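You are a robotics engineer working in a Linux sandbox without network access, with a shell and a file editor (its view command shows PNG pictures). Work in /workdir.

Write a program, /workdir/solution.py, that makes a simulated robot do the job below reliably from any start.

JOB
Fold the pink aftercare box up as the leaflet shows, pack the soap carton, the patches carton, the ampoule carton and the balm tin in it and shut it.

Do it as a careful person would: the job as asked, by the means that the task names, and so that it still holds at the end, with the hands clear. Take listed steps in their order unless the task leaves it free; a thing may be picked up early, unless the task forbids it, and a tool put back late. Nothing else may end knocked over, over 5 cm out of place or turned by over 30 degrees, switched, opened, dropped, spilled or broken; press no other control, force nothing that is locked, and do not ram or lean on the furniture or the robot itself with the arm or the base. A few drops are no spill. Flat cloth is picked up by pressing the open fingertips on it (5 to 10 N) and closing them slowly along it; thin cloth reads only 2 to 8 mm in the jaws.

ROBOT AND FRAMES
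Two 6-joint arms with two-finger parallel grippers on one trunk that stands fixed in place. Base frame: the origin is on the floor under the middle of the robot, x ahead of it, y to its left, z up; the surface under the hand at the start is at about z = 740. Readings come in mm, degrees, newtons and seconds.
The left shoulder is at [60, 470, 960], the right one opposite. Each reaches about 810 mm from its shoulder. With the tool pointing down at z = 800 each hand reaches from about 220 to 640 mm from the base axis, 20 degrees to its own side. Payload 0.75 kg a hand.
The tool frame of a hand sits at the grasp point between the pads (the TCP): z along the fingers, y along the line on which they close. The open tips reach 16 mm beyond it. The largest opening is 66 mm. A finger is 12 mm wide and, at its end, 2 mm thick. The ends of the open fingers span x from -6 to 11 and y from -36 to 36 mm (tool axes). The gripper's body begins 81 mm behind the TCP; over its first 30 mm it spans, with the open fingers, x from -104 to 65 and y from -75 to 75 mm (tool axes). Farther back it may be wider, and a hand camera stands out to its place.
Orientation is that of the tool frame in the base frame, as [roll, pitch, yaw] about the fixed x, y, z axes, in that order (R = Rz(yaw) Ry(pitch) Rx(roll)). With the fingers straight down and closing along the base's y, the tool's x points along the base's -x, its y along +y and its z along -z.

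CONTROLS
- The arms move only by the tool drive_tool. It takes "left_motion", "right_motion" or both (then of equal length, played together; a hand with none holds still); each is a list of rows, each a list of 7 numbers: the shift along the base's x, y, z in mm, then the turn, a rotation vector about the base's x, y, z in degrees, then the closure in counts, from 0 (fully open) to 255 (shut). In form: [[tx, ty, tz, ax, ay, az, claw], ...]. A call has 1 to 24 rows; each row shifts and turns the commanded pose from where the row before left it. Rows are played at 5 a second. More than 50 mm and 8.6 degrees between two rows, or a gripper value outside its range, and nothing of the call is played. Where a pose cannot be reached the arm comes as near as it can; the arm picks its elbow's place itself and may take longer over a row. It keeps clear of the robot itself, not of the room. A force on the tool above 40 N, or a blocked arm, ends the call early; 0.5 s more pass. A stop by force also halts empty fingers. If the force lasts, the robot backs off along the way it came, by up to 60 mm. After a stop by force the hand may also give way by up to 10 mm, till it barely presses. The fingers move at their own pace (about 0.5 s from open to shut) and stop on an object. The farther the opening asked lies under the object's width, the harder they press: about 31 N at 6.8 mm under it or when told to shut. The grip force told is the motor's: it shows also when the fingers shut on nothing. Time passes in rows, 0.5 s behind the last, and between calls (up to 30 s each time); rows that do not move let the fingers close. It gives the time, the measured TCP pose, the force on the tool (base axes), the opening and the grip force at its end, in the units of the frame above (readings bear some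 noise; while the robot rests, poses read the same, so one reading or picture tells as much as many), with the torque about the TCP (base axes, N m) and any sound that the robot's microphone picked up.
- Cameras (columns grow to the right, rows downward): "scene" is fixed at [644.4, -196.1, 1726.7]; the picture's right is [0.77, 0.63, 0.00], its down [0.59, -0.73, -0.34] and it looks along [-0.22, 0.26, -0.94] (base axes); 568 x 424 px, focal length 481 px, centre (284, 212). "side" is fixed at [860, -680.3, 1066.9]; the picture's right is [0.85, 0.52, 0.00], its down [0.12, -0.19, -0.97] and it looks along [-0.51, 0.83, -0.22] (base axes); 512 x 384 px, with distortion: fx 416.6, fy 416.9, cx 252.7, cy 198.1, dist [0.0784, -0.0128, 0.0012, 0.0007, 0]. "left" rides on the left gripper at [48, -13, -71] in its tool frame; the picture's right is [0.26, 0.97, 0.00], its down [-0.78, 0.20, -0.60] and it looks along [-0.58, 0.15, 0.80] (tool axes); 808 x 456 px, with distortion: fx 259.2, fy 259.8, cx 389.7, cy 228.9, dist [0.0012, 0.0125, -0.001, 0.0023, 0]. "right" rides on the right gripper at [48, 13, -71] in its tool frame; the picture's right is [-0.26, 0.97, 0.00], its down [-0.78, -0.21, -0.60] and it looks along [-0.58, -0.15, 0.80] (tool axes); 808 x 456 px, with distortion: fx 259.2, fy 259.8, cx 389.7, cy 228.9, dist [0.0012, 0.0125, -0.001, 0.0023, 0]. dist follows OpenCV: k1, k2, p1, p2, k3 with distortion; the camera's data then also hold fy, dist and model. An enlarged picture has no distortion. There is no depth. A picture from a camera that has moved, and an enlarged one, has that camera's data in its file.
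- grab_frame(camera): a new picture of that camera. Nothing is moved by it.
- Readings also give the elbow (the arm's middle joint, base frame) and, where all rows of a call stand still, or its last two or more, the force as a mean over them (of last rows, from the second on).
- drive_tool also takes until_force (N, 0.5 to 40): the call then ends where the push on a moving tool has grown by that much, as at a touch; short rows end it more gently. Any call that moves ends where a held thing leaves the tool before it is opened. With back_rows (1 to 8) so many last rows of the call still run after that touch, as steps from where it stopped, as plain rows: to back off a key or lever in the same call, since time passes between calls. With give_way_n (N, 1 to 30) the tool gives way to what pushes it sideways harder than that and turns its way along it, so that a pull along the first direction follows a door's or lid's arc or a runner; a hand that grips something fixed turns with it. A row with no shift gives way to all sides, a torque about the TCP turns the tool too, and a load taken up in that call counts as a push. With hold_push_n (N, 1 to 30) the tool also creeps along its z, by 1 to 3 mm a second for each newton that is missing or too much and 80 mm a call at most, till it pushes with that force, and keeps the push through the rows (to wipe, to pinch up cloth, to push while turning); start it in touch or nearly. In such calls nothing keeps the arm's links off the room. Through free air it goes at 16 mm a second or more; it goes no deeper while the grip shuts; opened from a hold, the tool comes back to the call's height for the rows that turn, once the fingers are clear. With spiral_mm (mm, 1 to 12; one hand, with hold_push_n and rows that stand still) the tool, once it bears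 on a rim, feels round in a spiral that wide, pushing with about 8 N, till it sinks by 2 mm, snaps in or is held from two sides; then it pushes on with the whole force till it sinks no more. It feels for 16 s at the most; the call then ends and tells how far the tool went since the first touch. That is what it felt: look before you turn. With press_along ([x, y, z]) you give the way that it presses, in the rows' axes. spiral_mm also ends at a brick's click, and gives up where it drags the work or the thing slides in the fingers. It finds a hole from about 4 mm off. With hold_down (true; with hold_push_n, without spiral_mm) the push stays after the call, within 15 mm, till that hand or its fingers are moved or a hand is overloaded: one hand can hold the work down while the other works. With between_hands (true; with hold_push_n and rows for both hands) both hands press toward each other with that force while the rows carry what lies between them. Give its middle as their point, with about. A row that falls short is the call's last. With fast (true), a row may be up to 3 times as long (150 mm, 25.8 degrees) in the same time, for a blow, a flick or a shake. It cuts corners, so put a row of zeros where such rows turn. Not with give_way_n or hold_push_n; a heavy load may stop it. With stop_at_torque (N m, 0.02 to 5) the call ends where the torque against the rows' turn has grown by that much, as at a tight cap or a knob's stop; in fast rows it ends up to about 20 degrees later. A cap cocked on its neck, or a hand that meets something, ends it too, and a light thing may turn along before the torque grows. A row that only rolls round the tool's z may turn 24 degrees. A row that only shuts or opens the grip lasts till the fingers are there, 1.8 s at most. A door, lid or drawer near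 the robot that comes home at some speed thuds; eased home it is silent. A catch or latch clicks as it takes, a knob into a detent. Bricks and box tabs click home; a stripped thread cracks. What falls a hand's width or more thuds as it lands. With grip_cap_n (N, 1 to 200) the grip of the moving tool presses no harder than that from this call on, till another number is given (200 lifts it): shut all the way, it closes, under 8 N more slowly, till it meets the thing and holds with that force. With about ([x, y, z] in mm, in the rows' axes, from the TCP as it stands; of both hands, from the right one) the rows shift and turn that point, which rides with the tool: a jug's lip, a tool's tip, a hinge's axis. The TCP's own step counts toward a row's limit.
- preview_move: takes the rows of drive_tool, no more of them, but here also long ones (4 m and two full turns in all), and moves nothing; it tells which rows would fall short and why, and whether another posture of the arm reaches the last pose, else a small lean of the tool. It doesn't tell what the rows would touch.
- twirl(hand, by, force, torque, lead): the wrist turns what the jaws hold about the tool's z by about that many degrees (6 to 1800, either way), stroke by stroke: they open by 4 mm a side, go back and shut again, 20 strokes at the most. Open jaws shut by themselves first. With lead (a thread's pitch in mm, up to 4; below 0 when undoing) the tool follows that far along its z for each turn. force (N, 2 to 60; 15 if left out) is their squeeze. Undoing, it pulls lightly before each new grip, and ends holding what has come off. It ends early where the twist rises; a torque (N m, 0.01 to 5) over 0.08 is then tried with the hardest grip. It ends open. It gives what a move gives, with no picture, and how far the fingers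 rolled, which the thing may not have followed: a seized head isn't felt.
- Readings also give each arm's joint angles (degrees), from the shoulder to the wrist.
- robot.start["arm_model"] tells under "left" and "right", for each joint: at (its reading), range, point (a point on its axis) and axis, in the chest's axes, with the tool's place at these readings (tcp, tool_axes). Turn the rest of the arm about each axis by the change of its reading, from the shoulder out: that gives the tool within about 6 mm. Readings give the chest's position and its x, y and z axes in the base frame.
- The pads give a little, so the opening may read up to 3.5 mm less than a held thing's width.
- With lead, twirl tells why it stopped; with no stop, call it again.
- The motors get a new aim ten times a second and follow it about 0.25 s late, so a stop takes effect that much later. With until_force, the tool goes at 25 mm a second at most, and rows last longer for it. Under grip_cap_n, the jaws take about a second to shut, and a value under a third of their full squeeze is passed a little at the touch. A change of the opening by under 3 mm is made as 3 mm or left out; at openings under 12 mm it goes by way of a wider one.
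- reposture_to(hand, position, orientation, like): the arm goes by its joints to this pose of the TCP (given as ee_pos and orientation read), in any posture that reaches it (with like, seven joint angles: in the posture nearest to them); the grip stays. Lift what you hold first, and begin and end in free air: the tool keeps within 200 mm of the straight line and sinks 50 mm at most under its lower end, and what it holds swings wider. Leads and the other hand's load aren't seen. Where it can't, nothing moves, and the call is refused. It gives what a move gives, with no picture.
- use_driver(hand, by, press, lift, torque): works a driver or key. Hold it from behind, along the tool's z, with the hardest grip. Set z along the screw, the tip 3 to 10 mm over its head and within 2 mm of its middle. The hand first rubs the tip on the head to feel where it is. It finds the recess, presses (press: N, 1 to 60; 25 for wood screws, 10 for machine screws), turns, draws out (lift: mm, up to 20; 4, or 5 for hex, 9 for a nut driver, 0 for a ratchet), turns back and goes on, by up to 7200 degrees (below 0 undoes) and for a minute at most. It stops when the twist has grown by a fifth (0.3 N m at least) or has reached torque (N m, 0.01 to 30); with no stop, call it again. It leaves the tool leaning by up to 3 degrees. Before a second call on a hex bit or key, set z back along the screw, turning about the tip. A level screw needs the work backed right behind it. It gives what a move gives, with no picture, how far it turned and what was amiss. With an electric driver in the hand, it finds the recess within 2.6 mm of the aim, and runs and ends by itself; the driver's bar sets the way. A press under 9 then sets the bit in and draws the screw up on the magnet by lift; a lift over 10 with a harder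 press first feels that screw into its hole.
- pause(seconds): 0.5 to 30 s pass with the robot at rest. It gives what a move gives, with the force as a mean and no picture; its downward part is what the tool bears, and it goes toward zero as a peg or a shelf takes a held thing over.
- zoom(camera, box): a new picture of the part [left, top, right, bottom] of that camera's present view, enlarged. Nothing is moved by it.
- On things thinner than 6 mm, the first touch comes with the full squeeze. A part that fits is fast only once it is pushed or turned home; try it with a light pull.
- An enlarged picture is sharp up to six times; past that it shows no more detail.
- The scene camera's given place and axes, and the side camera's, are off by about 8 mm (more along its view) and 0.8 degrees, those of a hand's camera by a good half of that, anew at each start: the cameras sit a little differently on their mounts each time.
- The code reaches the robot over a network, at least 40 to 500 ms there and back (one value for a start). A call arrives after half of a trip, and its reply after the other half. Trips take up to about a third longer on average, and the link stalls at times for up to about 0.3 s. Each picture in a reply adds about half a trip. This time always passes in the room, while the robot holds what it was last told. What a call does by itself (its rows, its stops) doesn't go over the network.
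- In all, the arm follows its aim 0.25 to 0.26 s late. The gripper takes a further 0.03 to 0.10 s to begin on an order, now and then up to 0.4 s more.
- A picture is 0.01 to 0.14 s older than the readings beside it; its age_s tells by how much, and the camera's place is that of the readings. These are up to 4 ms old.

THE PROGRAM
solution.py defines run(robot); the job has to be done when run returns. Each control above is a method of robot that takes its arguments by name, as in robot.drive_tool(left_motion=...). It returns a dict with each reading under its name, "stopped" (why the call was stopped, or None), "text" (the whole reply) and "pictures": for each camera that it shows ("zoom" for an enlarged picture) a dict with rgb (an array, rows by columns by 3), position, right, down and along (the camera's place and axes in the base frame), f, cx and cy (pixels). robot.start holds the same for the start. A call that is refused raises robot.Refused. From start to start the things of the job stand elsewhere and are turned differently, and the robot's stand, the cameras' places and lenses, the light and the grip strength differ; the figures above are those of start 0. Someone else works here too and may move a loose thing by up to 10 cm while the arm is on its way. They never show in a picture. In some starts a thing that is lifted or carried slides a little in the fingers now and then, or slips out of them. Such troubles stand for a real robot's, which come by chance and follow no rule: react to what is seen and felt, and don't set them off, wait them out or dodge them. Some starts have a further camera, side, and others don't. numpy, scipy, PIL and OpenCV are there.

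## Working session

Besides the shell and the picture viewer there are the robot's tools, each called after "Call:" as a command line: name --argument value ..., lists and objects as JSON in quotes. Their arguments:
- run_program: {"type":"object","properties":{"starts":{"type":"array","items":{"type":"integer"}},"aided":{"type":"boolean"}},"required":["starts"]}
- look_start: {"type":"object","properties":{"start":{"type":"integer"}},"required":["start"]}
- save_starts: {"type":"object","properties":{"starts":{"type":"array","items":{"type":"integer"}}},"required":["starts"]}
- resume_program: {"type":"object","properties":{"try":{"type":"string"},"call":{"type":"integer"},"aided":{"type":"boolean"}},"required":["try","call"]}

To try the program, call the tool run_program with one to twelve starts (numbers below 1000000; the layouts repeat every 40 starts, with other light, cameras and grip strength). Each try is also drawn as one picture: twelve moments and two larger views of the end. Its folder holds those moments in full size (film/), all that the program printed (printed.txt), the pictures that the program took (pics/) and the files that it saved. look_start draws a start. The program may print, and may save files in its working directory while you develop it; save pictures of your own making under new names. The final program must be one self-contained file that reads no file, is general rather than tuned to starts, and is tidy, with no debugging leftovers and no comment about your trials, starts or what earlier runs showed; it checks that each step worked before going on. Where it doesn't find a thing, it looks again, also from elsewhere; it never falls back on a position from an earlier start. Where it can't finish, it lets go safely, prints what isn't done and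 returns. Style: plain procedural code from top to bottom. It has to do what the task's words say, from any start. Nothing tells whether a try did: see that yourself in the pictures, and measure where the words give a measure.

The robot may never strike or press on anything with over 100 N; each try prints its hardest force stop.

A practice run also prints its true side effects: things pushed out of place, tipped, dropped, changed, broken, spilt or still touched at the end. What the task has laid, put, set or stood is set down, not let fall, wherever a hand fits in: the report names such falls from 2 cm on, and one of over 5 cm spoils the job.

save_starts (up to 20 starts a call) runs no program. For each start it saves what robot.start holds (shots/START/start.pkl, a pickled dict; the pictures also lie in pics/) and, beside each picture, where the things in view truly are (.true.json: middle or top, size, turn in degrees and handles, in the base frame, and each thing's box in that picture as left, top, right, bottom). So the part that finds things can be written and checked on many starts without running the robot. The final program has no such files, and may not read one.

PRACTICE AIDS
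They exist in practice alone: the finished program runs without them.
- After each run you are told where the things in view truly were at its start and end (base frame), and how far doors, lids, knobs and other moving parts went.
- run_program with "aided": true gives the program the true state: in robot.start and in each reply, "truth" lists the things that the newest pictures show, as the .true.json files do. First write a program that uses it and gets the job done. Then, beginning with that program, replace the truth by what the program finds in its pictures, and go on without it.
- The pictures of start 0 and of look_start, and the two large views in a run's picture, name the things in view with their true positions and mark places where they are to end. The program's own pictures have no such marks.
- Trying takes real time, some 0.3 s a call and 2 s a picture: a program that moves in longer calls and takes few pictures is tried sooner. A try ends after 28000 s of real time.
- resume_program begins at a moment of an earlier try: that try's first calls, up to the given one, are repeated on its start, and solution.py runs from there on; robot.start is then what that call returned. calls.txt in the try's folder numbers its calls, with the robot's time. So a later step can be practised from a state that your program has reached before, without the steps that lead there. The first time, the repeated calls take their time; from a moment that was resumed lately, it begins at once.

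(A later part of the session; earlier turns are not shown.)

```bash
cd /workdir && for s in 7 8 9 12 13; do echo == $s; sed -n '/^STEP 4/,$p' runs/059_start$s/log.txt | grep -v TEXT | cut -c1-150 | head -16; done
```

```text
== 7
STEP 4 roll the front wall in call 260 t 500
 look 263 loosen_inner_wall l   72/0.97/1.4 [372.0, 103.0, -32.0] err [-4.0, -2.0, -0.0] nudge 0.1 
   ~ catch_edge 271 iw17 wt35 rfe78 lfe76 rs77 ls76 [376.0, 105.0, -33.0, 0.0]
   catch_edge 273 inner wall 8 -> True 
 look 276 pin l   158/1.00/0.8 [374.0, 103.0, -32.0] err [-3.0, -4.0, 1.0] nudge 0.2 
PRINT 278 Could not roll the front wall in: stopped in row 12 (left hand): the force on the tool passed its limit at 48 N (the readings are from after
 look 289 find_box l   243/0.97/0.6 [375.0, 102.0, -33.0] err [-3.0, -3.0, 0.0] nudge 0.1 
 look 293 pin l   156/1.00/0.8 [375.0, 101.0, -32.0] err [-3.0, -4.0, 1.0] nudge 0.2 
 look 298 fold_front r   136/0.98/0.8 [381.0, 99.0, -33.0] err [-3.0, -1.0, 0.0] nudge 0.2 wt=8(15) iw=12(3)
   ~ raise_front 303 iw11 wt29 ls73 fw85 rfe88 lfe89 rs75 [384.0, 99.0, -33.0, 0.0]
   raise_front 304 ->  
 look 307 fold_front r   128/0.96/1.2 [382.0, 100.0, -33.0] err [-2.0, 1.0, 0.0] nudge 0.1 fw=47(47) wt=15(17) iw=9(6)
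PRINT 319 Could not roll the front wall in: stopped in row 2 (right hand): the force on the tool passed its limit at 40 N (the readings are from after
 look 330 find_box l FAILED wide 166/0.64/1.1 [382.0, 100.0, -33.0] err [-40.0, -68.0, -2.0] nudge 0.0 fw=47(54) wt=16(26)
 look 333 find_box l FAILED wide 67/0.39/2.3 [382.0, 100.0, -33.0] err [-40.0, -68.0, -2.0] nudge 0.0 fw=47(54) wt=16(26)
 look 336 find_box l  wide 159/0.87/0.8 [421.0, 161.0, -31.0] err [-1.0, -7.0, 0.0] nudge 0.3 
== 8
STEP 4 roll the front wall in call 241 t 513
 look 244 slide_blank l   101/1.00/1.1 [370.0, 104.0, -32.0] err [-21.0, -10.0, -0.0] nudge 0.1 
   slide_blank 249 ->  
 look 252 arrange l   110/1.00/1.3 [368.0, 101.0, -32.0] err [-21.0, -10.0, -1.0] nudge 0.1 
 look 256 loosen_inner_wall l   99/0.98/0.8 [368.0, 104.0, -32.0] err [-21.0, -7.0, -1.0] nudge 0.2 
   ~ catch_edge 264 iw22 wt30 rfe80 lfe78 rs79 ls75 [389.0, 111.0, -32.0, 0.0]
   catch_edge 266 inner wall 8 -> True 
 look 269 pin l   165/0.99/0.8 [369.0, 101.0, -32.0] err [-21.0, -10.0, -0.0] nudge 0.1 
 look 274 fold_front r   156/0.97/0.4 [386.0, 112.0, -31.0] err [-8.0, 4.0, 1.0] nudge 0.5 iw=12(7)
 look 277 fold_front r   141/0.97/0.7 [387.0, 111.0, -31.0] err [-7.0, 3.0, 1.0] nudge 0.3 iw=12(7)
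   ~ raise_front 282 iw16 wt26 ls74 fw85 rfe88 lfe89 rs77 [394.0, 108.0, -32.0, 0.0]
   raise_front 283 ->  
 look 286 fold_front r   136/0.94/1.2 [387.0, 112.0, -30.0] err [-7.0, 4.0, 2.0] nudge 0.2 fw=47(47) wt=16(15) iw=10(10)
PRINT 298 Could not roll the front wall in: stopped in row 2 (right hand): the force on the tool passed its limit at 40 N (the readings are from after
 look 309 find_box l   212/0.79/0.6 [410.0, 161.0, -31.0] err [-20.0, -12.0, -1.0] nudge 0.1 fw=48(53) wt=16(28) iw=10(18)
 look 313 pin l   166/1.00/0.8 [410.0, 161.0, -31.0] err [-20.0, -12.0, -1.0] nudge 0.1 fw=48(53) wt=16(28) iw=10(18)
== 9
STEP 4 roll the front wall in call 255 t 487
 look 258 loosen_inner_wall l   89/0.93/0.9 [388.0, 102.0, -32.0] err [-3.0, 10.0, -1.0] nudge 0.6 
   catch_edge 266 inner wall 8 -> False 
 look 269 loosen_inner_wall l   94/0.98/0.9 [391.0, 100.0, -30.0] err [-2.0, 7.0, -1.0] nudge 0.3 
   ~ catch_edge 277 iw18 wt35 lfe77 rfe82 ls77 rs78 [393.0, 91.0, -29.0, 0.0]
   catch_edge 279 inner wall 8 -> True 
 look 283 slide_blank l   105/1.00/1.3 [388.0, 96.0, -30.0] err [-6.0, 4.0, 0.0] nudge 0.1 
   slide_blank 288 ->  
 look 291 arrange l   109/1.00/1.3 [374.0, 96.0, -30.0] err [-6.0, 4.0, 0.0] nudge 0.0 wt=9(16)
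 look 295 pin l   161/1.00/0.9 [374.0, 95.0, -29.0] err [-6.0, 3.0, 1.0] nudge 0.2 
 look 300 fold_front r   153/0.97/0.4 [384.0, 90.0, -30.0] err [-2.0, 4.0, 0.0] nudge 0.1 wt=9(16) iw=13(5)
   ~ raise_front 305 iw13 wt30 ls74 fw86 rfe88 lfe90 rs77 [386.0, 86.0, -30.0, 0.0]
   raise_front 306 ->  
 look 309 fold_front r   148/0.95/1.1 [385.0, 90.0, -30.0] err [-1.0, 4.0, 0.0] nudge 0.0 fw=48(47) wt=15(18) iw=9(7)
PRINT 320 Could not roll the front wall in: the right hand meets resistance
 look 330 find_box l  wide 194/0.76/0.6 [406.0, 143.0, -27.0] err [-3.0, 4.0, 0.0] nudge 0.1 iw=9(34)
== 12
STEP 4 roll the front wall in call 278 t 544
 look 281 loosen_inner_wall l   94/0.98/0.9 [375.0, 100.0, -32.0] err [3.0, -5.0, -1.0] nudge 0.2 
   ~ catch_edge 289 iw28 wt24 lfe80 rfe80 ls72 rs72 [372.0, 105.0, -31.0, 0.0]
   catch_edge 291 inner wall 8 -> True 
 look 294 pin l   157/1.00/0.9 [375.0, 100.0, -32.0] err [1.0, -7.0, -1.0] nudge 0.0 
 look 299 fold_front r   123/0.97/0.4 [382.0, 99.0, -32.0] err [4.0, -4.0, -0.0] nudge 0.0 
   ~ raise_front 304 iw18 wt19 ls71 fw89 rfe94 lfe94 rs72 [379.0, 103.0, -31.0, 0.0]
   raise_front 305 ->  
 look 308 fold_front r   114/0.95/1.2 [382.0, 99.0, -32.0] err [3.0, -4.0, -0.0] nudge 0.0 fw=50(50) wt=15(12) iw=9(12)
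PRINT 320 Could not roll the front wall in: the right hand meets resistance
 look 329 find_box l  wide 210/0.79/0.5 [415.0, 154.0, -30.0] err [6.0, -7.0, -0.0] nudge 0.2 wt=15(20) iw=9(21)
 look 333 pin l   158/1.00/0.9 [412.0, 153.0, -30.0] err [3.0, -8.0, -0.0] nudge 0.1 wt=15(20) iw=9(21)
 look 338 fold_front r FAILED wide 76/0.58/1.8 [412.0, 153.0, -30.0] err [-3.0, -4.0, -0.0] nudge 0.0 wt=15(20) iw=9(21)
 look 342 find_box r FAILED wide 139/0.65/1.6 [412.0, 153.0, -30.0] err [-3.0, -4.0, -0.0] nudge 0.0 iw=11(21)
 look 345 find_box r   210/0.82/1.2 [421.0, 153.0, -30.0] err [6.0, -4.0, -0.0] nudge 0.1 
 look 349 fold_front r   124/0.91/1.4 [418.0, 152.0, -30.0] err [3.0, -5.0, -0.0] nudge 0.2 iw=11(21)
== 13
STEP 4 roll the front wall in call 227 t 451
 look 230 loosen_inner_wall l   99/0.96/1.0 [378.0, 100.0, -33.0] err [4.0, 2.0, -0.0] nudge 0.3 
   ~ catch_edge 238 fw-2 wt3 rfe80 lfe78 rs80 ls77 [366.0, 97.0, -33.0, 0.0]
   catch_edge 240 inner wall 8 -> False 
 look 243 loosen_inner_wall l   99/0.98/0.9 [381.0, 102.0, -31.0] err [7.0, 1.0, -0.0] nudge 0.4 iw=4(-1)
   ~ catch_edge 251 iw15 wt39 rfe80 lfe78 rs80 ls77 [375.0, 101.0, -32.0, 0.0]
   catch_edge 253 inner wall 8 -> True 
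 look 256 pin l   159/1.00/1.0 [381.0, 100.0, -32.0] err [5.0, -2.0, 0.0] nudge 0.1 
 look 261 fold_front r   128/0.96/0.8 [386.0, 95.0, -32.0] err [4.0, -2.0, -0.0] nudge 0.4 wt=9(18) iw=13(2)
   ~ raise_front 266 iw10 wt33 ls74 fw85 rfe88 lfe89 rs79 [382.0, 97.0, -32.0, 0.0]
   raise_front 267 ->  
 look 270 fold_front r   130/0.96/1.3 [387.0, 95.0, -32.0] err [5.0, -2.0, -0.0] nudge 0.2 fw=47(47) wt=15(20) iw=9(4)
PRINT 282 Could not roll the front wall in: the right hand meets resistance
 look 292 find_box l   223/0.84/0.6 [386.0, 102.0, -28.0] err [6.0, -2.0, 0.0] nudge 0.2 iw=9(55)
 look 296 pin l   164/1.00/1.0 [386.0, 100.0, -28.0] err [6.0, -4.0, 0.0] nudge 0.1 iw=9(55)
 look 301 fold_front r FAILED wide 80/0.57/1.8 [386.0, 100.0, -28.0] err [-0.0, 1.0, 0.0] nudge 0.0 iw=8(55)
```

```bash
cd /workdir && for s in 8 9 12; do echo == $s; grep roll_front runs/059_start$s/trace.txt | cut -c1-120 | head -12; done; for s in 3 6; do echo == 057 $s; grep -E 'roll_front' runs/057_start$s/trace.txt | cut -c1-120 | head -14; done; ls runs/057_start3 runs/059_start9 runs/059_start9/film; grep -n "roll_front" -A22 runs/057_start3/solution.py | sed -n 1,30p
```

```text
== 8
287 roll_front  r [8.9, -162.3, 67.8] off [1.0, -0.9, -5.1] F [0.0, 3.0, 2.0] w 65.5/66 g 0.1
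288 roll_front  r [8.8, -152.7, 69.2] off [0.8, 1.0, -2.2] F [-1.0, -8.0, 2.0] w 65.3/66 g 0.0
289 roll_front  r [9.3, -125.4, 81.9] off [1.9, 1.0, -1.1] F [-1.0, -8.0, 0.0] w 65.3/66 g 0.1
290 roll_front  r [9.7, -100.1, 82.0] off [3.2, 1.9, -2.1] F [-0.0, -9.0, 1.0] w 65.3/66 g 0.1
291 roll_front  r [8.9, -85.8, 75.6] off [3.5, -1.2, -2.8] F [1.0, -10.0, 2.0] w 65.3/66 g 0.1
292 roll_front  r [8.7, -72.8, 69.0] off [3.9, -1.7, 0.2] F [2.0, -15.0, 6.0] w 64.8/66 g 0.0
293 roll_front  r [9.0, -64.0, 61.2] off [4.7, -0.5, 7.2] F [2.0, -20.0, 13.0] w 63.9/66 g 0.0
294 roll_front  r [8.9, -63.5, 58.7] off [5.2, 0.6, 10.1] F [0.0, -12.0, 15.0] w 64.3/66 g 0.0
295 roll_front  r [8.8, -62.7, 57.0] off [5.7, 2.3, 12.1] F [2.0, -6.0, 18.0] w 64.1/66 g 0.0
296 roll_front  r [8.8, -63.0, 55.7] off [6.1, 3.3, 13.3] F [3.0, 1.0, 13.0] w 64.4/66 g 0.0
297 roll_front  r [9.1, -51.9, 56.7] off [6.9, 3.5, 23.8] F [2.0, -22.0, 23.0] w 42.8/45 g 0.1
298 roll_front STOP r [9.1, -51.7, 56.9] off [7.7, 4.1, 31.8] F [-0.0, -11.0, 3.0] w 44.6/45 g 0.0
== 9
310 roll_front  r [10.7, -160.5, 74.8] off [2.7, 0.2, 1.3] F [-1.0, 2.0, 2.0] w 66.1/66 g 0.1
311 roll_front  r [11.0, -152.1, 73.4] off [3.1, 0.9, 1.4] F [-1.0, -7.0, 3.0] w 65.7/66 g 0.0
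312 roll_front  r [10.9, -122.8, 81.6] off [5.0, 2.8, 0.5] F [0.0, -9.0, 1.0] w 65.7/66 g 0.1
313 roll_front  r [8.9, -100.5, 82.5] off [5.0, 1.9, -0.1] F [1.0, -8.0, 1.0] w 65.7/66 g 0.0
314 roll_front  r [7.2, -83.5, 75.7] off [3.9, 1.4, -0.7] F [1.0, -10.0, 3.0] w 65.7/66 g 0.1
315 roll_front  r [7.1, -70.7, 69.0] off [3.2, 2.4, 2.3] F [-1.0, -12.0, 6.0] w 65.7/66 g 0.1
316 roll_front  r [7.4, -63.2, 59.6] off [2.8, 3.8, 7.6] F [-0.0, -14.0, 10.0] w 65.4/66 g 0.2
317 roll_front  r [7.1, -62.8, 56.1] off [2.0, 5.2, 8.4] F [1.0, 0.0, 14.0] w 65.7/66 g 0.1
318 roll_front  r [7.4, -52.4, 54.9] off [1.7, 4.8, 17.0] F [-0.0, -12.0, 16.0] w 44.1/45 g 0.0
319 roll_front  r [7.2, -51.9, 53.8] off [1.1, 5.4, 22.4] F [0.0, -6.0, 22.0] w 43.7/45 g 0.0
320 roll_front  r [7.5, -51.5, 52.7] off [0.8, 6.2, 27.1] F [-1.0, -7.0, 30.0] w 42.9/45 g 0.0
340 roll_front  r [9.9, -158.2, 74.4] off [2.0, -0.6, -1.5] F [-0.0, 1.0, 2.0] w 66.1/66 g 0.0
== 12
309 roll_front  r [5.9, -156.2, 72.5] off [-2.1, 2.0, -3.0] F [1.0, 2.0, 3.0] w 65.6/66 g 0.0
310 roll_front  r [5.9, -146.8, 73.3] off [-2.0, 3.6, -0.4] F [1.0, -8.0, 1.0] w 65.6/66 g 0.0
311 roll_front  r [7.2, -150.2, 72.4] off [-2.2, 2.8, -1.6] F [0.0, 7.0, -3.0] w 65.6/66 g 0.1
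312 roll_front  r [7.7, -119.6, 83.8] off [-2.2, 5.7, -0.1] F [-0.0, -8.0, 0.0] w 65.6/66 g 0.0
313 roll_front  r [8.1, -98.7, 83.7] off [-2.0, 4.2, -0.0] F [-1.0, -8.0, 1.0] w 65.6/66 g 0.0
314 roll_front  r [8.3, -83.7, 75.6] off [-1.6, 3.3, -0.8] F [-0.0, -10.0, 2.0] w 65.6/66 g 0.0
315 roll_front  r [8.5, -71.6, 68.8] off [-1.2, 3.4, 2.1] F [0.0, -9.0, 5.0] w 65.6/66 g 0.1
316 roll_front  r [8.1, -63.6, 61.0] off [-1.1, 4.9, 8.9] F [0.0, -14.0, 11.0] w 64.8/66 g 0.1
317 roll_front  r [8.3, -62.3, 59.1] off [-0.7, 7.0, 12.3] F [0.0, -2.0, 18.0] w 64.8/66 g 0.1
318 roll_front  r [8.6, -62.4, 58.2] off [-0.2, 8.6, 15.2] F [-0.0, -1.0, 17.0] w 65.0/66 g 0.1
319 roll_front  r [8.2, -62.0, 57.1] off [-0.1, 10.4, 17.4] F [1.0, 1.0, 15.0] w 65.2/66 g 0.0
320 roll_front  r [8.4, -50.3, 57.5] off [0.3, 11.8, 28.2] F [1.0, -20.0, 25.0] w 43.2/45 g 0.1
== 057 3
== 057 6
runs/057_start3:
calls.txt
film
film.png
log.txt
looks.pkl
pics
printed.txt
solution.py
st_0.pkl
st_1.pkl
st_2.pkl
st_3.pkl
st_4.pkl
st_5.pkl
trace.txt

runs/059_start9:
calls.txt
film
film.png
log.txt
looks.pkl
pics
printed.txt
solution.py
st_0.pkl
st_1.pkl
st_2.pkl
st_3.pkl
st_4.pkl
trace.txt

runs/059_start9/film:
00_0s.png
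01_27s.png
02_72s.png
03_98s.png
04_124s.png
05_174s.png
06_223s.png
07_310s.png
08_391s.png
09_492s.png
10_682s.png
11_727s.png
1247:def roll_front():
1248-    """The far finger rolls the inner wall in while the near one backs the front wall, and both then pinch them."""
1249-    def at(total, push=0, off=(0, 0, 0)):
1250-        wall = np.interp(total, (start, 180, 200, 235, 255), (first_wall, 75, 80, 85, 88))
1251-        tilt = np.interp(total, (130, 200, 255), (16, 7, 2))
1252-        tip = front_point(wall, total, 40)
1253-        width = min(OPEN, ((tip - (0, -66.5, 1.2)) @ slope(90 - wall) + 2) / cosd(90 - wall - tilt))
1254-        return pose(tip + off, lean(0, tilt), (-1, 0, 0), width if total > 185 else OPEN, 1, push * slope(90 - total))
1255-
1256-    first_wall, start = front_angles()
1257-    start = min(start, 175)
1258-    clear = 12 * slope(270 - start)
1259-    go(right=[at(start, off=clear + (0, -3, 40)), at(start, off=clear + (0, 0, 4))])
1260-    insist('right', [at(start, off=clear / 3)] + [at(total, 3) for total in np.linspace(start, 180, 5)[1:]]
1261-           + [at(total, 4.5) for total in (195, 210, 225, 240, 255)], 35, cap=12)
1262-    go(30, cap=10, right=[wall_pose(15, 3, squeeze=SHUT)] * 8)
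1263-
1264-
1265-def press_tabs_home():
1266-    """While the right hand pinches the doubled wall, the left presses on its ridge till the tabs click."""
1267-    def at(height, press=0):
1268-        return pose((-68, -62.5, height), lean(21, -10), (0, -1, 0), push=-press * UP)
1269-
--
1297:    roll_front()
1298-    press_tabs_home()
1299-    look_at_front({'front wall': 45})
1300-
1301-
1302-# ---------------------------------------------------------------- the back wall and the lid
```

View /workdir/runs/059_start9/film.png

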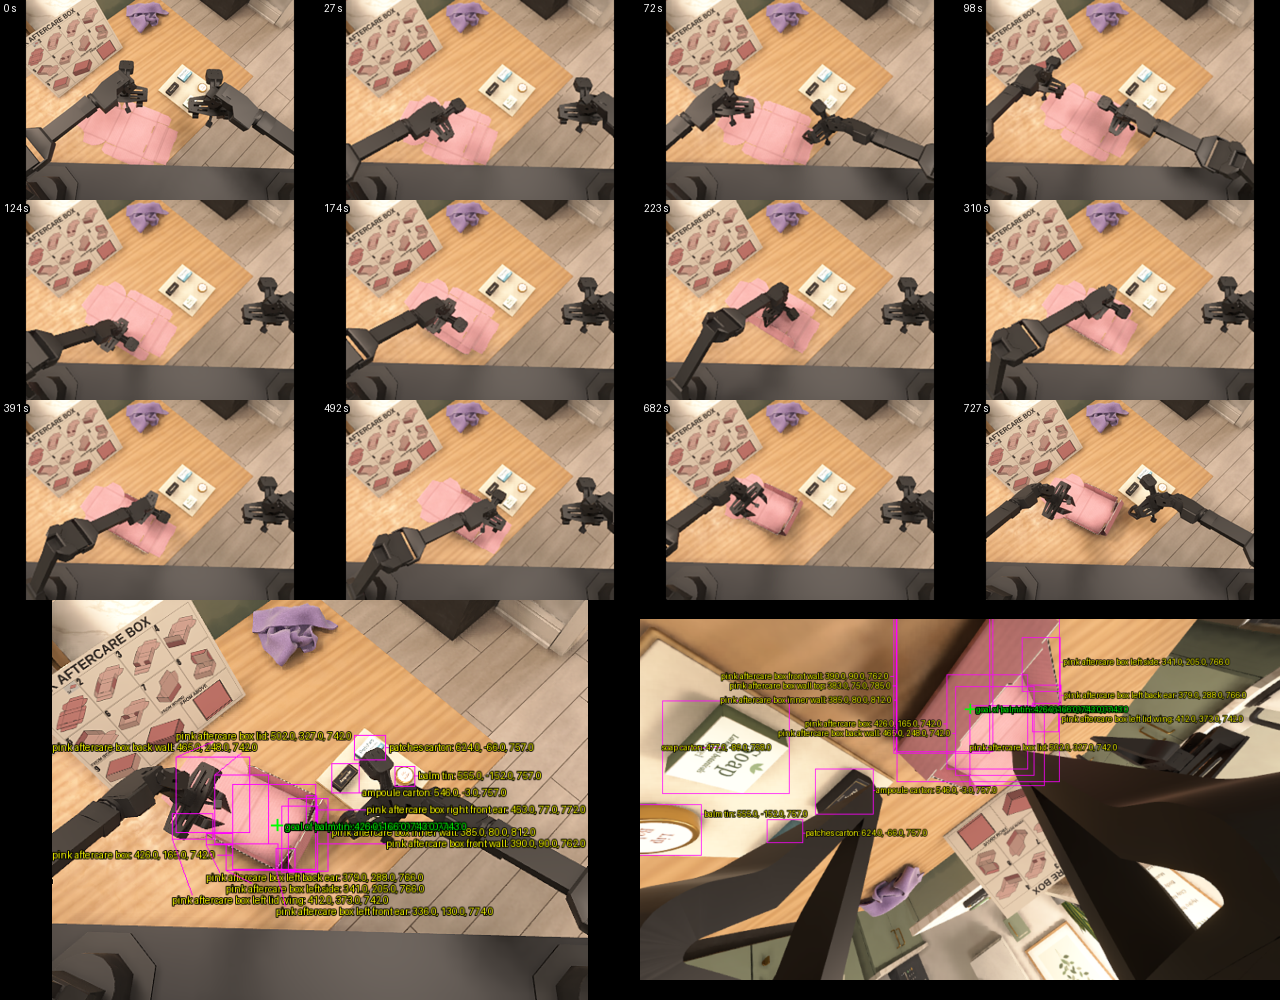

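```bash
cd /workdir && for s in 3 6 11 17 22; do echo == 057 $s; sed -n '/^STEP 4/,/^STEP 5/p' runs/057_start$s/log.txt | grep -v TEXT | grep -E 'raise_front|roll|press_tabs|PRINT|look_at_front|fold_front' | cut -c1-150 | head -9; done; grep -n "def raise_front" -A24 runs/057_start3/solution.py;  grep -n "def fold_front(" -A18 runs/057_start3/solution.py; head -3 runs/057_start3/trace.txt
```

```text
== 057 3
== 057 6
== 057 11
== 057 17
== 057 22
1221:def raise_front():
1222-    """The near finger of the right hand lifts the inner wall's edge, and the front wall with it."""
1223-    def at(total, push=0, off=(0, 0, 0)):
1224-        wall = np.interp(total, (start, 100, 140, 185), (first_wall, 46, 63, 76))
1225-        # the edge rides on the pad, till the wall is steep enough for the tip to reach its face
1226-        on_pad, on_tip = front_point(wall, total, 48.5) - 16 * slope(120), front_point(wall, total, 35)
1227-        tip = on_pad + np.clip((total - 55) / 25, 0, 1) * (on_tip - on_pad)
1228-        tip[2] = max(tip[2], 3)
1229-        return pose(tip + off, lean(0, np.interp(total, (80, 150), (24, 16))), (-1, 0, 0), 50, -1, push * slope(90 - total))
1230-
1231-    first_wall, start = front_angles()
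1232-    go(right=[at(start, off=(0, -20, 80)), at(start, off=(0, -16, 10))])
1233-    go(30, right=[at(start, off=(0, -12, 0)), at(start, off=(0, 2, 0))])
1234-    go(40, right=[at(total, 2, (0, 3, 0)) for total in np.linspace(start, 100, 6)[1:]])
1235-    insist('right', [at(total, 2.5) for total in (125, 150, 170, 185)], 40)
1236-    wait(5)
1237-    go(60, right=[at(total) for total in (160, 135, 110)] + [at(110, off=(0, -15, 40))])
1238-    resync('right')
1239-    state['angles'].update(zip(FRONT, (46.0, 30.0, 29.0)))
1240-
1241-
1242-def wall_pose(height, down=0, width=9, squeeze=0):
1243-    """The right hand's fingers stand on either side of the doubled front wall."""
1244-    return pose(GRIP_X + (0, -63, height), lean(0, 2), (-1, 0, 0), width, push=-down * UP, squeeze=squeeze)
1245-
--
1572:def raise_front():
1573-    DBG['step']=4; _rf()
1574-def attempt(name,step):
1575-    try: step(); return True
1576-    except Trouble as e: LOG('TROUBLE',DBG['n'],e); peek('trouble',(0,-60,30),130)
1577-def front_a():
1578-    loosen_inner_wall(); arrange(*FRONT_PLACE, 12); pin((-45, 50), lean(10, -22))
1579-def front_b():
1580-    look_at_front({}); raise_front(); look_at_front({'front wall': 20, 'inner wall': 25})
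1581-def front_d():
1582-    press_tabs_home(); look_at_front({'front wall': 45}); wait(10)
1583-STEPS[4:]=[('a',front_a),('b',front_b),('c',roll_front),('d',front_d)]
1286:def fold_front():
1287-    """Raises the front wall and rolls the inner wall in over the ears, till its tabs hold."""
1288-    if front_angles()[1] < 15:
1289-        loosen_inner_wall()
1290-    arrange(*FRONT_PLACE, 12)
1291-    pin((-45, 50), lean(10, -22))
1292-    look_at_front({})
1293-    raise_front()
1294-    look_at_front({'front wall': 20, 'inner wall': 25})
1295-    if front_angles()[0] < 30:
1296-        raise Trouble('the front wall does not come up')
1297-    roll_front()
1298-    press_tabs_home()
1299-    look_at_front({'front wall': 45})
1300-
1301-
1302-# ---------------------------------------------------------------- the back wall and the lid
1303-
1304-def hold_front():
3 travel  l [-45.7, 48.6, 239.2] off [-1.4, 0.7, -1.2] F [-8.0, 0.0, -3.0] w 66.0/66 g 0.0
4 calibrate  l [-45.6, 48.7, 239.3] off [-1.2, 0.8, -1.1] F [-8.0, -0.0, -2.0] w 66.0/66 g 0.1 r [274.7, -296.3, 236.6] off [-1.6, 0.4, -7.5] F [1.0, 6.0, 1.0] w 66.0/66 g 0.0
6 look  l [-45.6, 48.7, 239.3] off [-1.2, 0.8, -1.1] F [-8.0, 0.0, -2.0] w 66.0/66 g 0.1 r [274.7, -296.3, 236.6] off [-1.6, 0.4, -7.5] F [1.0, 7.0, 1.0] w 66.0/66 g 0.0
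```

```bash
cd /workdir && for s in 3 6 11 17 22; do echo == 057 $s; sed -n '/^STEP 3/,$p' runs/057_start$s/log.txt | grep -v TEXT | tail -n 16| cut -c1-150; done; for s in 3 22; do awk '/front_b|raise_front|roll_front| _rf/' runs/057_start$s/trace.txt | cut -c1-130 | tail -20; done
```

```text
== 057 3
 look 293 arrange l   112/0.99/1.0 [374.0, 101.0, -35.0] err [8.0, 9.0, 1.0] nudge 0.2 rbe=-0(-12)
 look 297 loosen_inner_wall l   82/0.94/1.0 [372.0, 104.0, -34.0] err [6.0, 12.0, 2.0] nudge 0.2 lbe=-0(-11) rbe=-0(-12)
   catch_edge 305 inner wall 8 -> False 
 look 308 loosen_inner_wall l   83/0.89/1.0 [375.0, 107.0, -33.0] err [7.0, 12.0, 2.0] nudge 0.1 lbe=-0(-11) rbe=-0(-12)
   ~ catch_edge 316 iw17 wt36 rfe79 lfe77 rs82 ls82 rbe-12 [368.0, 95.0, -35.0, 0.0]
   catch_edge 318 inner wall 8 -> True 
 look 321 pin l   147/0.91/1.0 [377.0, 108.0, -33.0] err [8.0, 8.0, 1.0] nudge 0.1 lbe=-0(-11) rbe=-0(-12)
STEP 5 b call 323 t 660
 look 326 front_b r   113/0.97/0.8 [374.0, 91.0, -35.0] err [-3.0, -3.0, -1.0] nudge 0.2 ls=83(77) lbe=-0(-11) wt=9(16) iw=13(3)
   ~ rais 331 iw15 lbe-11 ls77 wt43 fw58 rfe82 lfe80 rs80 [377.0, 93.0, -34.0, 0.0]
   ~ rais 333 iw16 lbe-11 ls77 wt69 fw62 rfe83 lfe81 rs80 [377.0, 93.0, -34.0, 0.0]
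   ~ rais 335 iw16 lbe-11 ls78 wt72 fw74 rfe93 lfe97 rs80 [377.0, 93.0, -34.0, 0.0]
   ~ rais 338 iw16 lbe-11 wt75 ls81 fw80 rfe102 lfe108 rs83 [377.0, 93.0, -34.0, 0.0]
TROUBLE 340 the right hand meets resistance
   ~ trouble 341 iw16 lbe-11 wt75 ls81 fw80 rfe102 lfe108 rs83 [377.0, 93.0, -34.0, 0.0]
GAVE UP
== 057 6
 look 267 arrange l   111/1.00/1.2 [366.0, 103.0, -35.0] err [-3.0, 0.0, 0.0] nudge 0.1 rbe=-0(-8)
 look 271 loosen_inner_wall l   95/0.93/0.7 [369.0, 104.0, -35.0] err [0.0, 1.0, -0.0] nudge 0.4 lbe=-1(-8) rbe=-0(-8)
   catch_edge 279 inner wall 8 -> False 
 look 282 loosen_inner_wall l   99/0.94/0.8 [372.0, 105.0, -34.0] err [-0.0, -0.0, -1.0] nudge 0.2 lbe=-1(-8) rbe=-0(-8)
   ~ catch_edge 290 iw17 wt34 rfe78 lfe79 rs80 ls80 rbe-8 lbe-8 [372.0, 105.0, -33.0, 0.0]
   catch_edge 292 inner wall 8 -> True 
 look 295 pin l   153/0.92/0.9 [369.0, 104.0, -34.0] err [-4.0, -2.0, -1.0] nudge 0.2 lbe=-1(-8) rbe=-0(-8)
STEP 5 b call 297 t 563
 look 300 front_b r   153/0.96/0.8 [378.0, 105.0, -33.0] err [0.0, 4.0, 1.0] nudge 0.1 lbe=-1(-8) wt=9(15) iw=13(4)
   ~ rais 305 iw13 lbe-8 wt32 ls76 fw66 rfe83 lfe82 rs78 [378.0, 101.0, -34.0, 0.0]
   ~ rais 307 iw12 lbe-8 wt31 ls76 fw86 rfe89 lfe89 rs78 [378.0, 101.0, -34.0, 0.0]
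   ~ rais 309 iw20 lbe-8 wt33 ls78 fw92 rfe99 lfe98 rs78 [378.0, 101.0, -34.0, 0.0]
   ~ rais 314 iw29 lbe-8 wt46 ls80 fw93 rfe105 lfe106 rs80 [378.0, 101.0, -34.0, 0.0]
TROUBLE 315 the right hand meets resistance
   ~ trouble 316 iw33 lbe-8 wt46 ls80 fw93 rfe106 lfe106 rs80 [378.0, 101.0, -34.0, 0.0]
GAVE UP
== 057 11
 look 262 arrange l   112/1.00/1.3 [369.0, 115.0, -32.0] err [-4.0, -2.0, -0.0] nudge 0.0 lfe=-0(-6) rfe=-1(-12) lbe=-1(-6)
 look 265 slide_blank l   107/1.00/1.1 [368.0, 115.0, -32.0] err [-5.0, -2.0, -0.0] nudge 0.0 lfe=-0(-6) rfe=-1(-12) lbe=-1(-6)
   slide_blank 270 ->  
 look 273 arrange l   99/0.92/1.5 [372.0, 99.0, -33.0] err [-3.0, -3.0, -1.0] nudge 0.1 lfe=-0(-6) rfe=-1(-12) lbe=-1(-6)
 look 277 pin l   150/0.99/0.9 [370.0, 98.0, -33.0] err [-5.0, -4.0, -1.0] nudge 0.1 lfe=-0(-6) rfe=-1(-12) lbe=-1(-6) rbe=0(-12)
 look 282 fold_ear r   166/0.85/0.5 [382.0, 100.0, -33.0] err [-1.0, 4.0, 0.0] nudge 0.4 rfe=-11(-12) lbe=-1(-6) rbe=0(-12)
   ~ fold_ear 286 rfe139 rs84 lbe-6 ls84 rbe-12 [383.0, 96.0, -33.0, 0.0]
 look 290 fold_ear r   155/0.83/1.0 [384.0, 98.0, -33.0] err [1.0, 2.0, 0.0] nudge 0.3 rfe=81(81) lbe=-1(-6) rbe=0(-12)
 look 293 fold_ear r   227/0.86/0.5 [381.0, 99.0, -32.0] err [-2.0, 3.0, 1.0] nudge 0.1 lfe=-6(-6) lbe=-1(-6) rbe=0(-12)
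   ~ fold_ear 297 lfe20 ls99 lbe-6 rs81 rbe-12 rfe81 [390.0, 104.0, -36.0, 0.0]
 look 301 fold_ear r   192/0.73/0.3 [394.0, 101.0, -29.0] err [-2.0, 3.0, 0.0] nudge 0.1 lfe=20(11) lbe=-1(-6) rbe=0(-12)
   ~ fold_ear 305 lfe75 lbe-6 ls92 rfe81 rs81 rbe-12 [401.0, 118.0, -40.0, 0.0]
 look 309 fold_ear r   234/0.88/0.5 [397.0, 117.0, -37.0] err [-4.0, 5.0, -0.0] nudge 0.5 lfe=30(42) lbe=-1(-6) rbe=0(-12)
TROUBLE 310 stopped in row 6 (right hand): the force on the tool passed its limit at 46 N (the readings are from after the stop); the commanded pose i
   ~ trouble 311 lfe44 lbe-6 ls93 rs81 rbe-12 [401.0, 113.0, -37.0, 0.0]
GAVE UP
== 057 17
   ~ fold_ear 272 lfe135 ls82 lbe-10 rfe79 rbe-12 rs81 [376.0, 103.0, -34.0, 0.0]
 look 276 fold_ear r   234/0.81/0.4 [371.0, 102.0, -34.0] err [-5.0, -1.0, 0.0] nudge 0.1 lfe=79(79) lbe=-0(-10) rbe=0(-12)
STEP 4 a call 279 t 590
 look 282 loosen_inner_wall l   79/0.94/0.9 [374.0, 104.0, -34.0] err [-3.0, 1.0, 0.0] nudge 0.2 lbe=-0(-10) rbe=0(-12)
   ~ catch_edge 290 iw17 wt34 lfe79 rfe79 ls82 rs81 lbe-10 rbe-12 [377.0, 103.0, -34.0, 0.0]
   catch_edge 292 inner wall 8 -> True 
 look 295 pin l   151/0.92/0.9 [376.0, 101.0, -34.0] err [-1.0, -3.0, 0.0] nudge 0.2 lbe=-1(-10) rbe=0(-12)
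STEP 5 b call 297 t 632
 look 300 front_b r   131/0.96/0.8 [378.0, 94.0, -34.0] err [-5.0, -5.0, -0.0] nudge 0.3 lbe=-1(-10) wt=9(14) iw=13(3)
   ~ rais 305 iw14 lbe-10 wt34 ls78 fw64 rfe83 lfe83 rs79 [383.0, 99.0, -34.0, 0.0]
   ~ rais 307 iw13 lbe-10 wt33 ls78 fw84 rfe88 lfe88 rs79 [383.0, 99.0, -34.0, 0.0]
   ~ rais 309 iw19 lbe-10 wt37 ls79 fw92 rfe99 lfe98 rs79 [384.0, 99.0, -34.0, 0.0]
   ~ rais 312 iw57 wt32 lbe-10 ls80 fw92 rfe98 lfe98 rs80 [384.0, 99.0, -34.0, 0.0]
TROUBLE 315 the right hand meets resistance
   ~ trouble 316 iw63 lbe-10 wt35 ls82 fw92 rfe98 lfe98 rs82 [384.0, 99.0, -34.0, 0.0]
GAVE UP
== 057 22
   ~ roll 349 wt59 iw55 fw91 lbe-10 rfe95 ls85 lfe95 rs85 [386.0, 99.0, -33.0, 0.0]
   ~ roll 351 wt70 iw60 fw91 lbe-10 rfe94 ls87 lfe94 rs87 [386.0, 99.0, -33.0, 0.0]
   ~ roll 353 iw66 wt76 fw88 rfe89 lbe-10 ls88 lfe89 rs88 [386.0, 99.0, -33.0, 0.0]
   ~ roll 355 iw75 fw88 wt78 rfe89 lbe-10 ls88 lfe89 rs88 [386.0, 99.0, -33.0, 0.0]
   ~ roll 357 iw86 fw89 wt80 rfe90 lbe-10 ls88 lfe90 rs88 [386.0, 99.0, -33.0, 0.0]
   ~ wrap 359 iw94 fw89 wt76 rfe90 lbe-10 ls88 lfe90 rs88 [386.0, 99.0, -33.0, 0.0]
   roll_front 359 ->  
STEP 7 d call 359 t 642
   ~ press_tabs_home 365 iw106 fw90 wt70 rfe90 lfe90 ls88 rs88 lbe-10 rbe-10 [388.0, 98.0, -33.0, 0.0]
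   ~ press_tabs_home 368 iw106 fw90 wt70 rfe90 lfe90 ls88 rs88 lbe-10 rbe-10 [388.0, 99.0, -33.0, 0.0]
   ~ press_tabs_home 371 iw105 fw90 wt71 rfe90 lfe90 ls88 rs88 lbe-10 rbe-10 [387.0, 102.0, -31.0, 0.0]
   press_tabs_home 373 ->  
 look 376 front_d r   100/0.93/1.6 [385.0, 102.0, -31.0] err [-2.0, 1.0, 0.0] nudge 0.2 lbe=-1(-10) fw=91(90) wt=84(70) iw=96(106)
   ~ front_d 378 wt70 ls88 lbe-10 fw90 iw106 rfe90 lfe90 rs88 [387.0, 101.0, -31.0, 0.0]
END call 378 t 692
   ~ end 379 wt70 ls88 lbe-10 fw90 iw106 rfe90 lfe90 rs88 [387.0, 101.0, -31.0, 0.0]
327 raise_front  r [9.9, -157.3, 25.1] off [1.8, -2.3, -0.7] F [1.0, -1.0, 2.0] w 50.5/50 g 0.0
328 raise_front  r [7.5, -138.7, 15.8] off [-0.5, -1.7, 0.0] F [-1.0, -7.0, 3.0] w 50.5/50 g 0.1
329 raise_front  r [6.4, -75.5, 90.6] off [-1.5, -2.7, 2.1] F [1.0, -11.0, 2.0] w 50.8/50 g 0.8
330 raise_front  r [6.3, -52.8, 91.6] off [-1.7, -1.2, 3.4] F [0.0, -12.0, 3.0] w 50.5/50 g 0.6
332 raise_front  r [6.2, -33.5, 79.6] off [-2.9, -2.8, 2.1] F [-0.0, -13.0, 3.0] w 50.5/50 g 0.5
334 raise_front  r [6.3, -18.7, 74.7] off [-4.0, -0.3, 7.0] F [-1.0, -11.0, 6.0] w 50.2/50 g 0.2
336 raise_front  r [6.2, -18.1, 72.2] off [-5.1, 1.4, 7.8] F [-1.0, 5.0, 8.0] w 49.8/50 g 0.1
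337 raise_front  r [6.4, -11.5, 70.6] off [-6.2, 4.2, 16.5] F [1.0, -9.0, 13.0] w 50.0/50 g 0.0
339 raise_front  r [6.5, -10.3, 70.5] off [-7.0, 7.6, 22.8] F [-2.0, 10.0, 14.0] w 49.5/50 g 0.0
340 raise_front  r [6.3, -11.5, 70.9] off [-8.1, 9.3, 29.6] F [-4.0, 11.0, 12.0] w 49.5/50 g 0.1
322 raise_front  r [7.3, -29.9, 81.3] off [-1.5, 2.6, 1.6] F [-0.0, -13.0, 3.0] w 50.2/50 g 0.1
324 raise_front  r [7.1, -19.6, 73.4] off [-2.2, 3.2, 4.8] F [1.0, -14.0, 6.0] w 50.5/50 g 0.3
326 raise_front  r [7.5, -16.1, 69.4] off [-2.3, 2.2, 12.0] F [0.0, -18.0, 13.0] w 51.2/50 g 2.4
328 raise_front  r [7.6, -15.1, 68.5] off [-2.5, 2.7, 16.9] F [1.0, -18.0, 18.0] w 52.1/50 g 4.5
329 raise_front  r [7.9, -14.9, 67.8] off [-2.4, 3.0, 21.3] F [-0.0, -5.0, 25.0] w 51.8/50 g 3.8
330 raise_front  r [8.0, -14.4, 67.4] off [-2.3, 3.7, 25.5] F [-1.0, -8.0, 28.0] w 52.1/50 g 4.1
331 raise_front  l [-55.2, 51.0, 3.5] off [-2.3, 0.9, -0.9] F [-3.0, 2.0, 26.0] w 0.0/0 g 9.6 r [8.1, -13.6, 65.1] off [-2.1, 4.5,
333 raise_front  r [8.6, -80.1, 127.1] off [0.6, 1.1, -2.2] F [-0.0, 10.0, -1.0] w 50.2/50 g 0.1
337 roll_front  r [8.5, -138.2, 80.8] off [0.5, 0.4, -3.2] F [-0.0, 0.0, 3.0] w 66.0/66 g 0.1
338 roll_front  r [8.0, -129.3, 76.5] off [-0.0, 1.4, -2.2] F [1.0, -7.0, 0.0] w 66.0/66 g 0.0
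340 roll_front  r [7.5, -107.4, 76.9] off [-0.5, 1.3, -1.7] F [-1.0, -9.0, 1.0] w 66.0/66 g 0.1
342 roll_front  r [7.5, -89.7, 72.3] off [-0.7, 2.0, -1.1] F [0.0, -8.0, 3.0] w 66.0/66 g 0.0
344 roll_front  r [7.6, -76.5, 64.4] off [-1.0, 2.5, 0.0] F [-0.0, -9.0, 3.0] w 66.0/66 g 0.0
346 roll_front  r [7.2, -68.1, 54.4] off [-1.5, 2.3, 2.3] F [-1.0, -9.0, 4.0] w 66.0/66 g 0.1
348 roll_front  r [7.3, -55.5, 42.6] off [-1.9, 1.3, 0.2] F [0.0, -10.0, 6.0] w 44.6/44 g 0.4
350 roll_front  r [7.5, -54.7, 33.1] off [-2.1, 0.3, -1.0] F [-1.0, -12.0, 6.0] w 41.6/40 g 0.5
352 roll_front  r [8.1, -54.9, 25.2] off [-1.7, 0.1, -1.5] F [0.0, -12.0, 4.0] w 34.6/34 g 1.4
354 roll_front  r [8.3, -56.6, 20.8] off [-1.4, 0.1, 0.1] F [0.0, -10.0, 4.0] w 27.4/27 g 1.5
356 roll_front  r [8.5, -60.0, 15.5] off [-0.9, -0.0, 0.5] F [0.0, -14.0, 5.0] w 19.5/19 g 2.7
358 roll_front  r [8.5, -61.4, 14.4] off [0.5, 1.6, -0.6] F [-1.0, -3.0, -1.0] w 16.2/9 g 8.7
```

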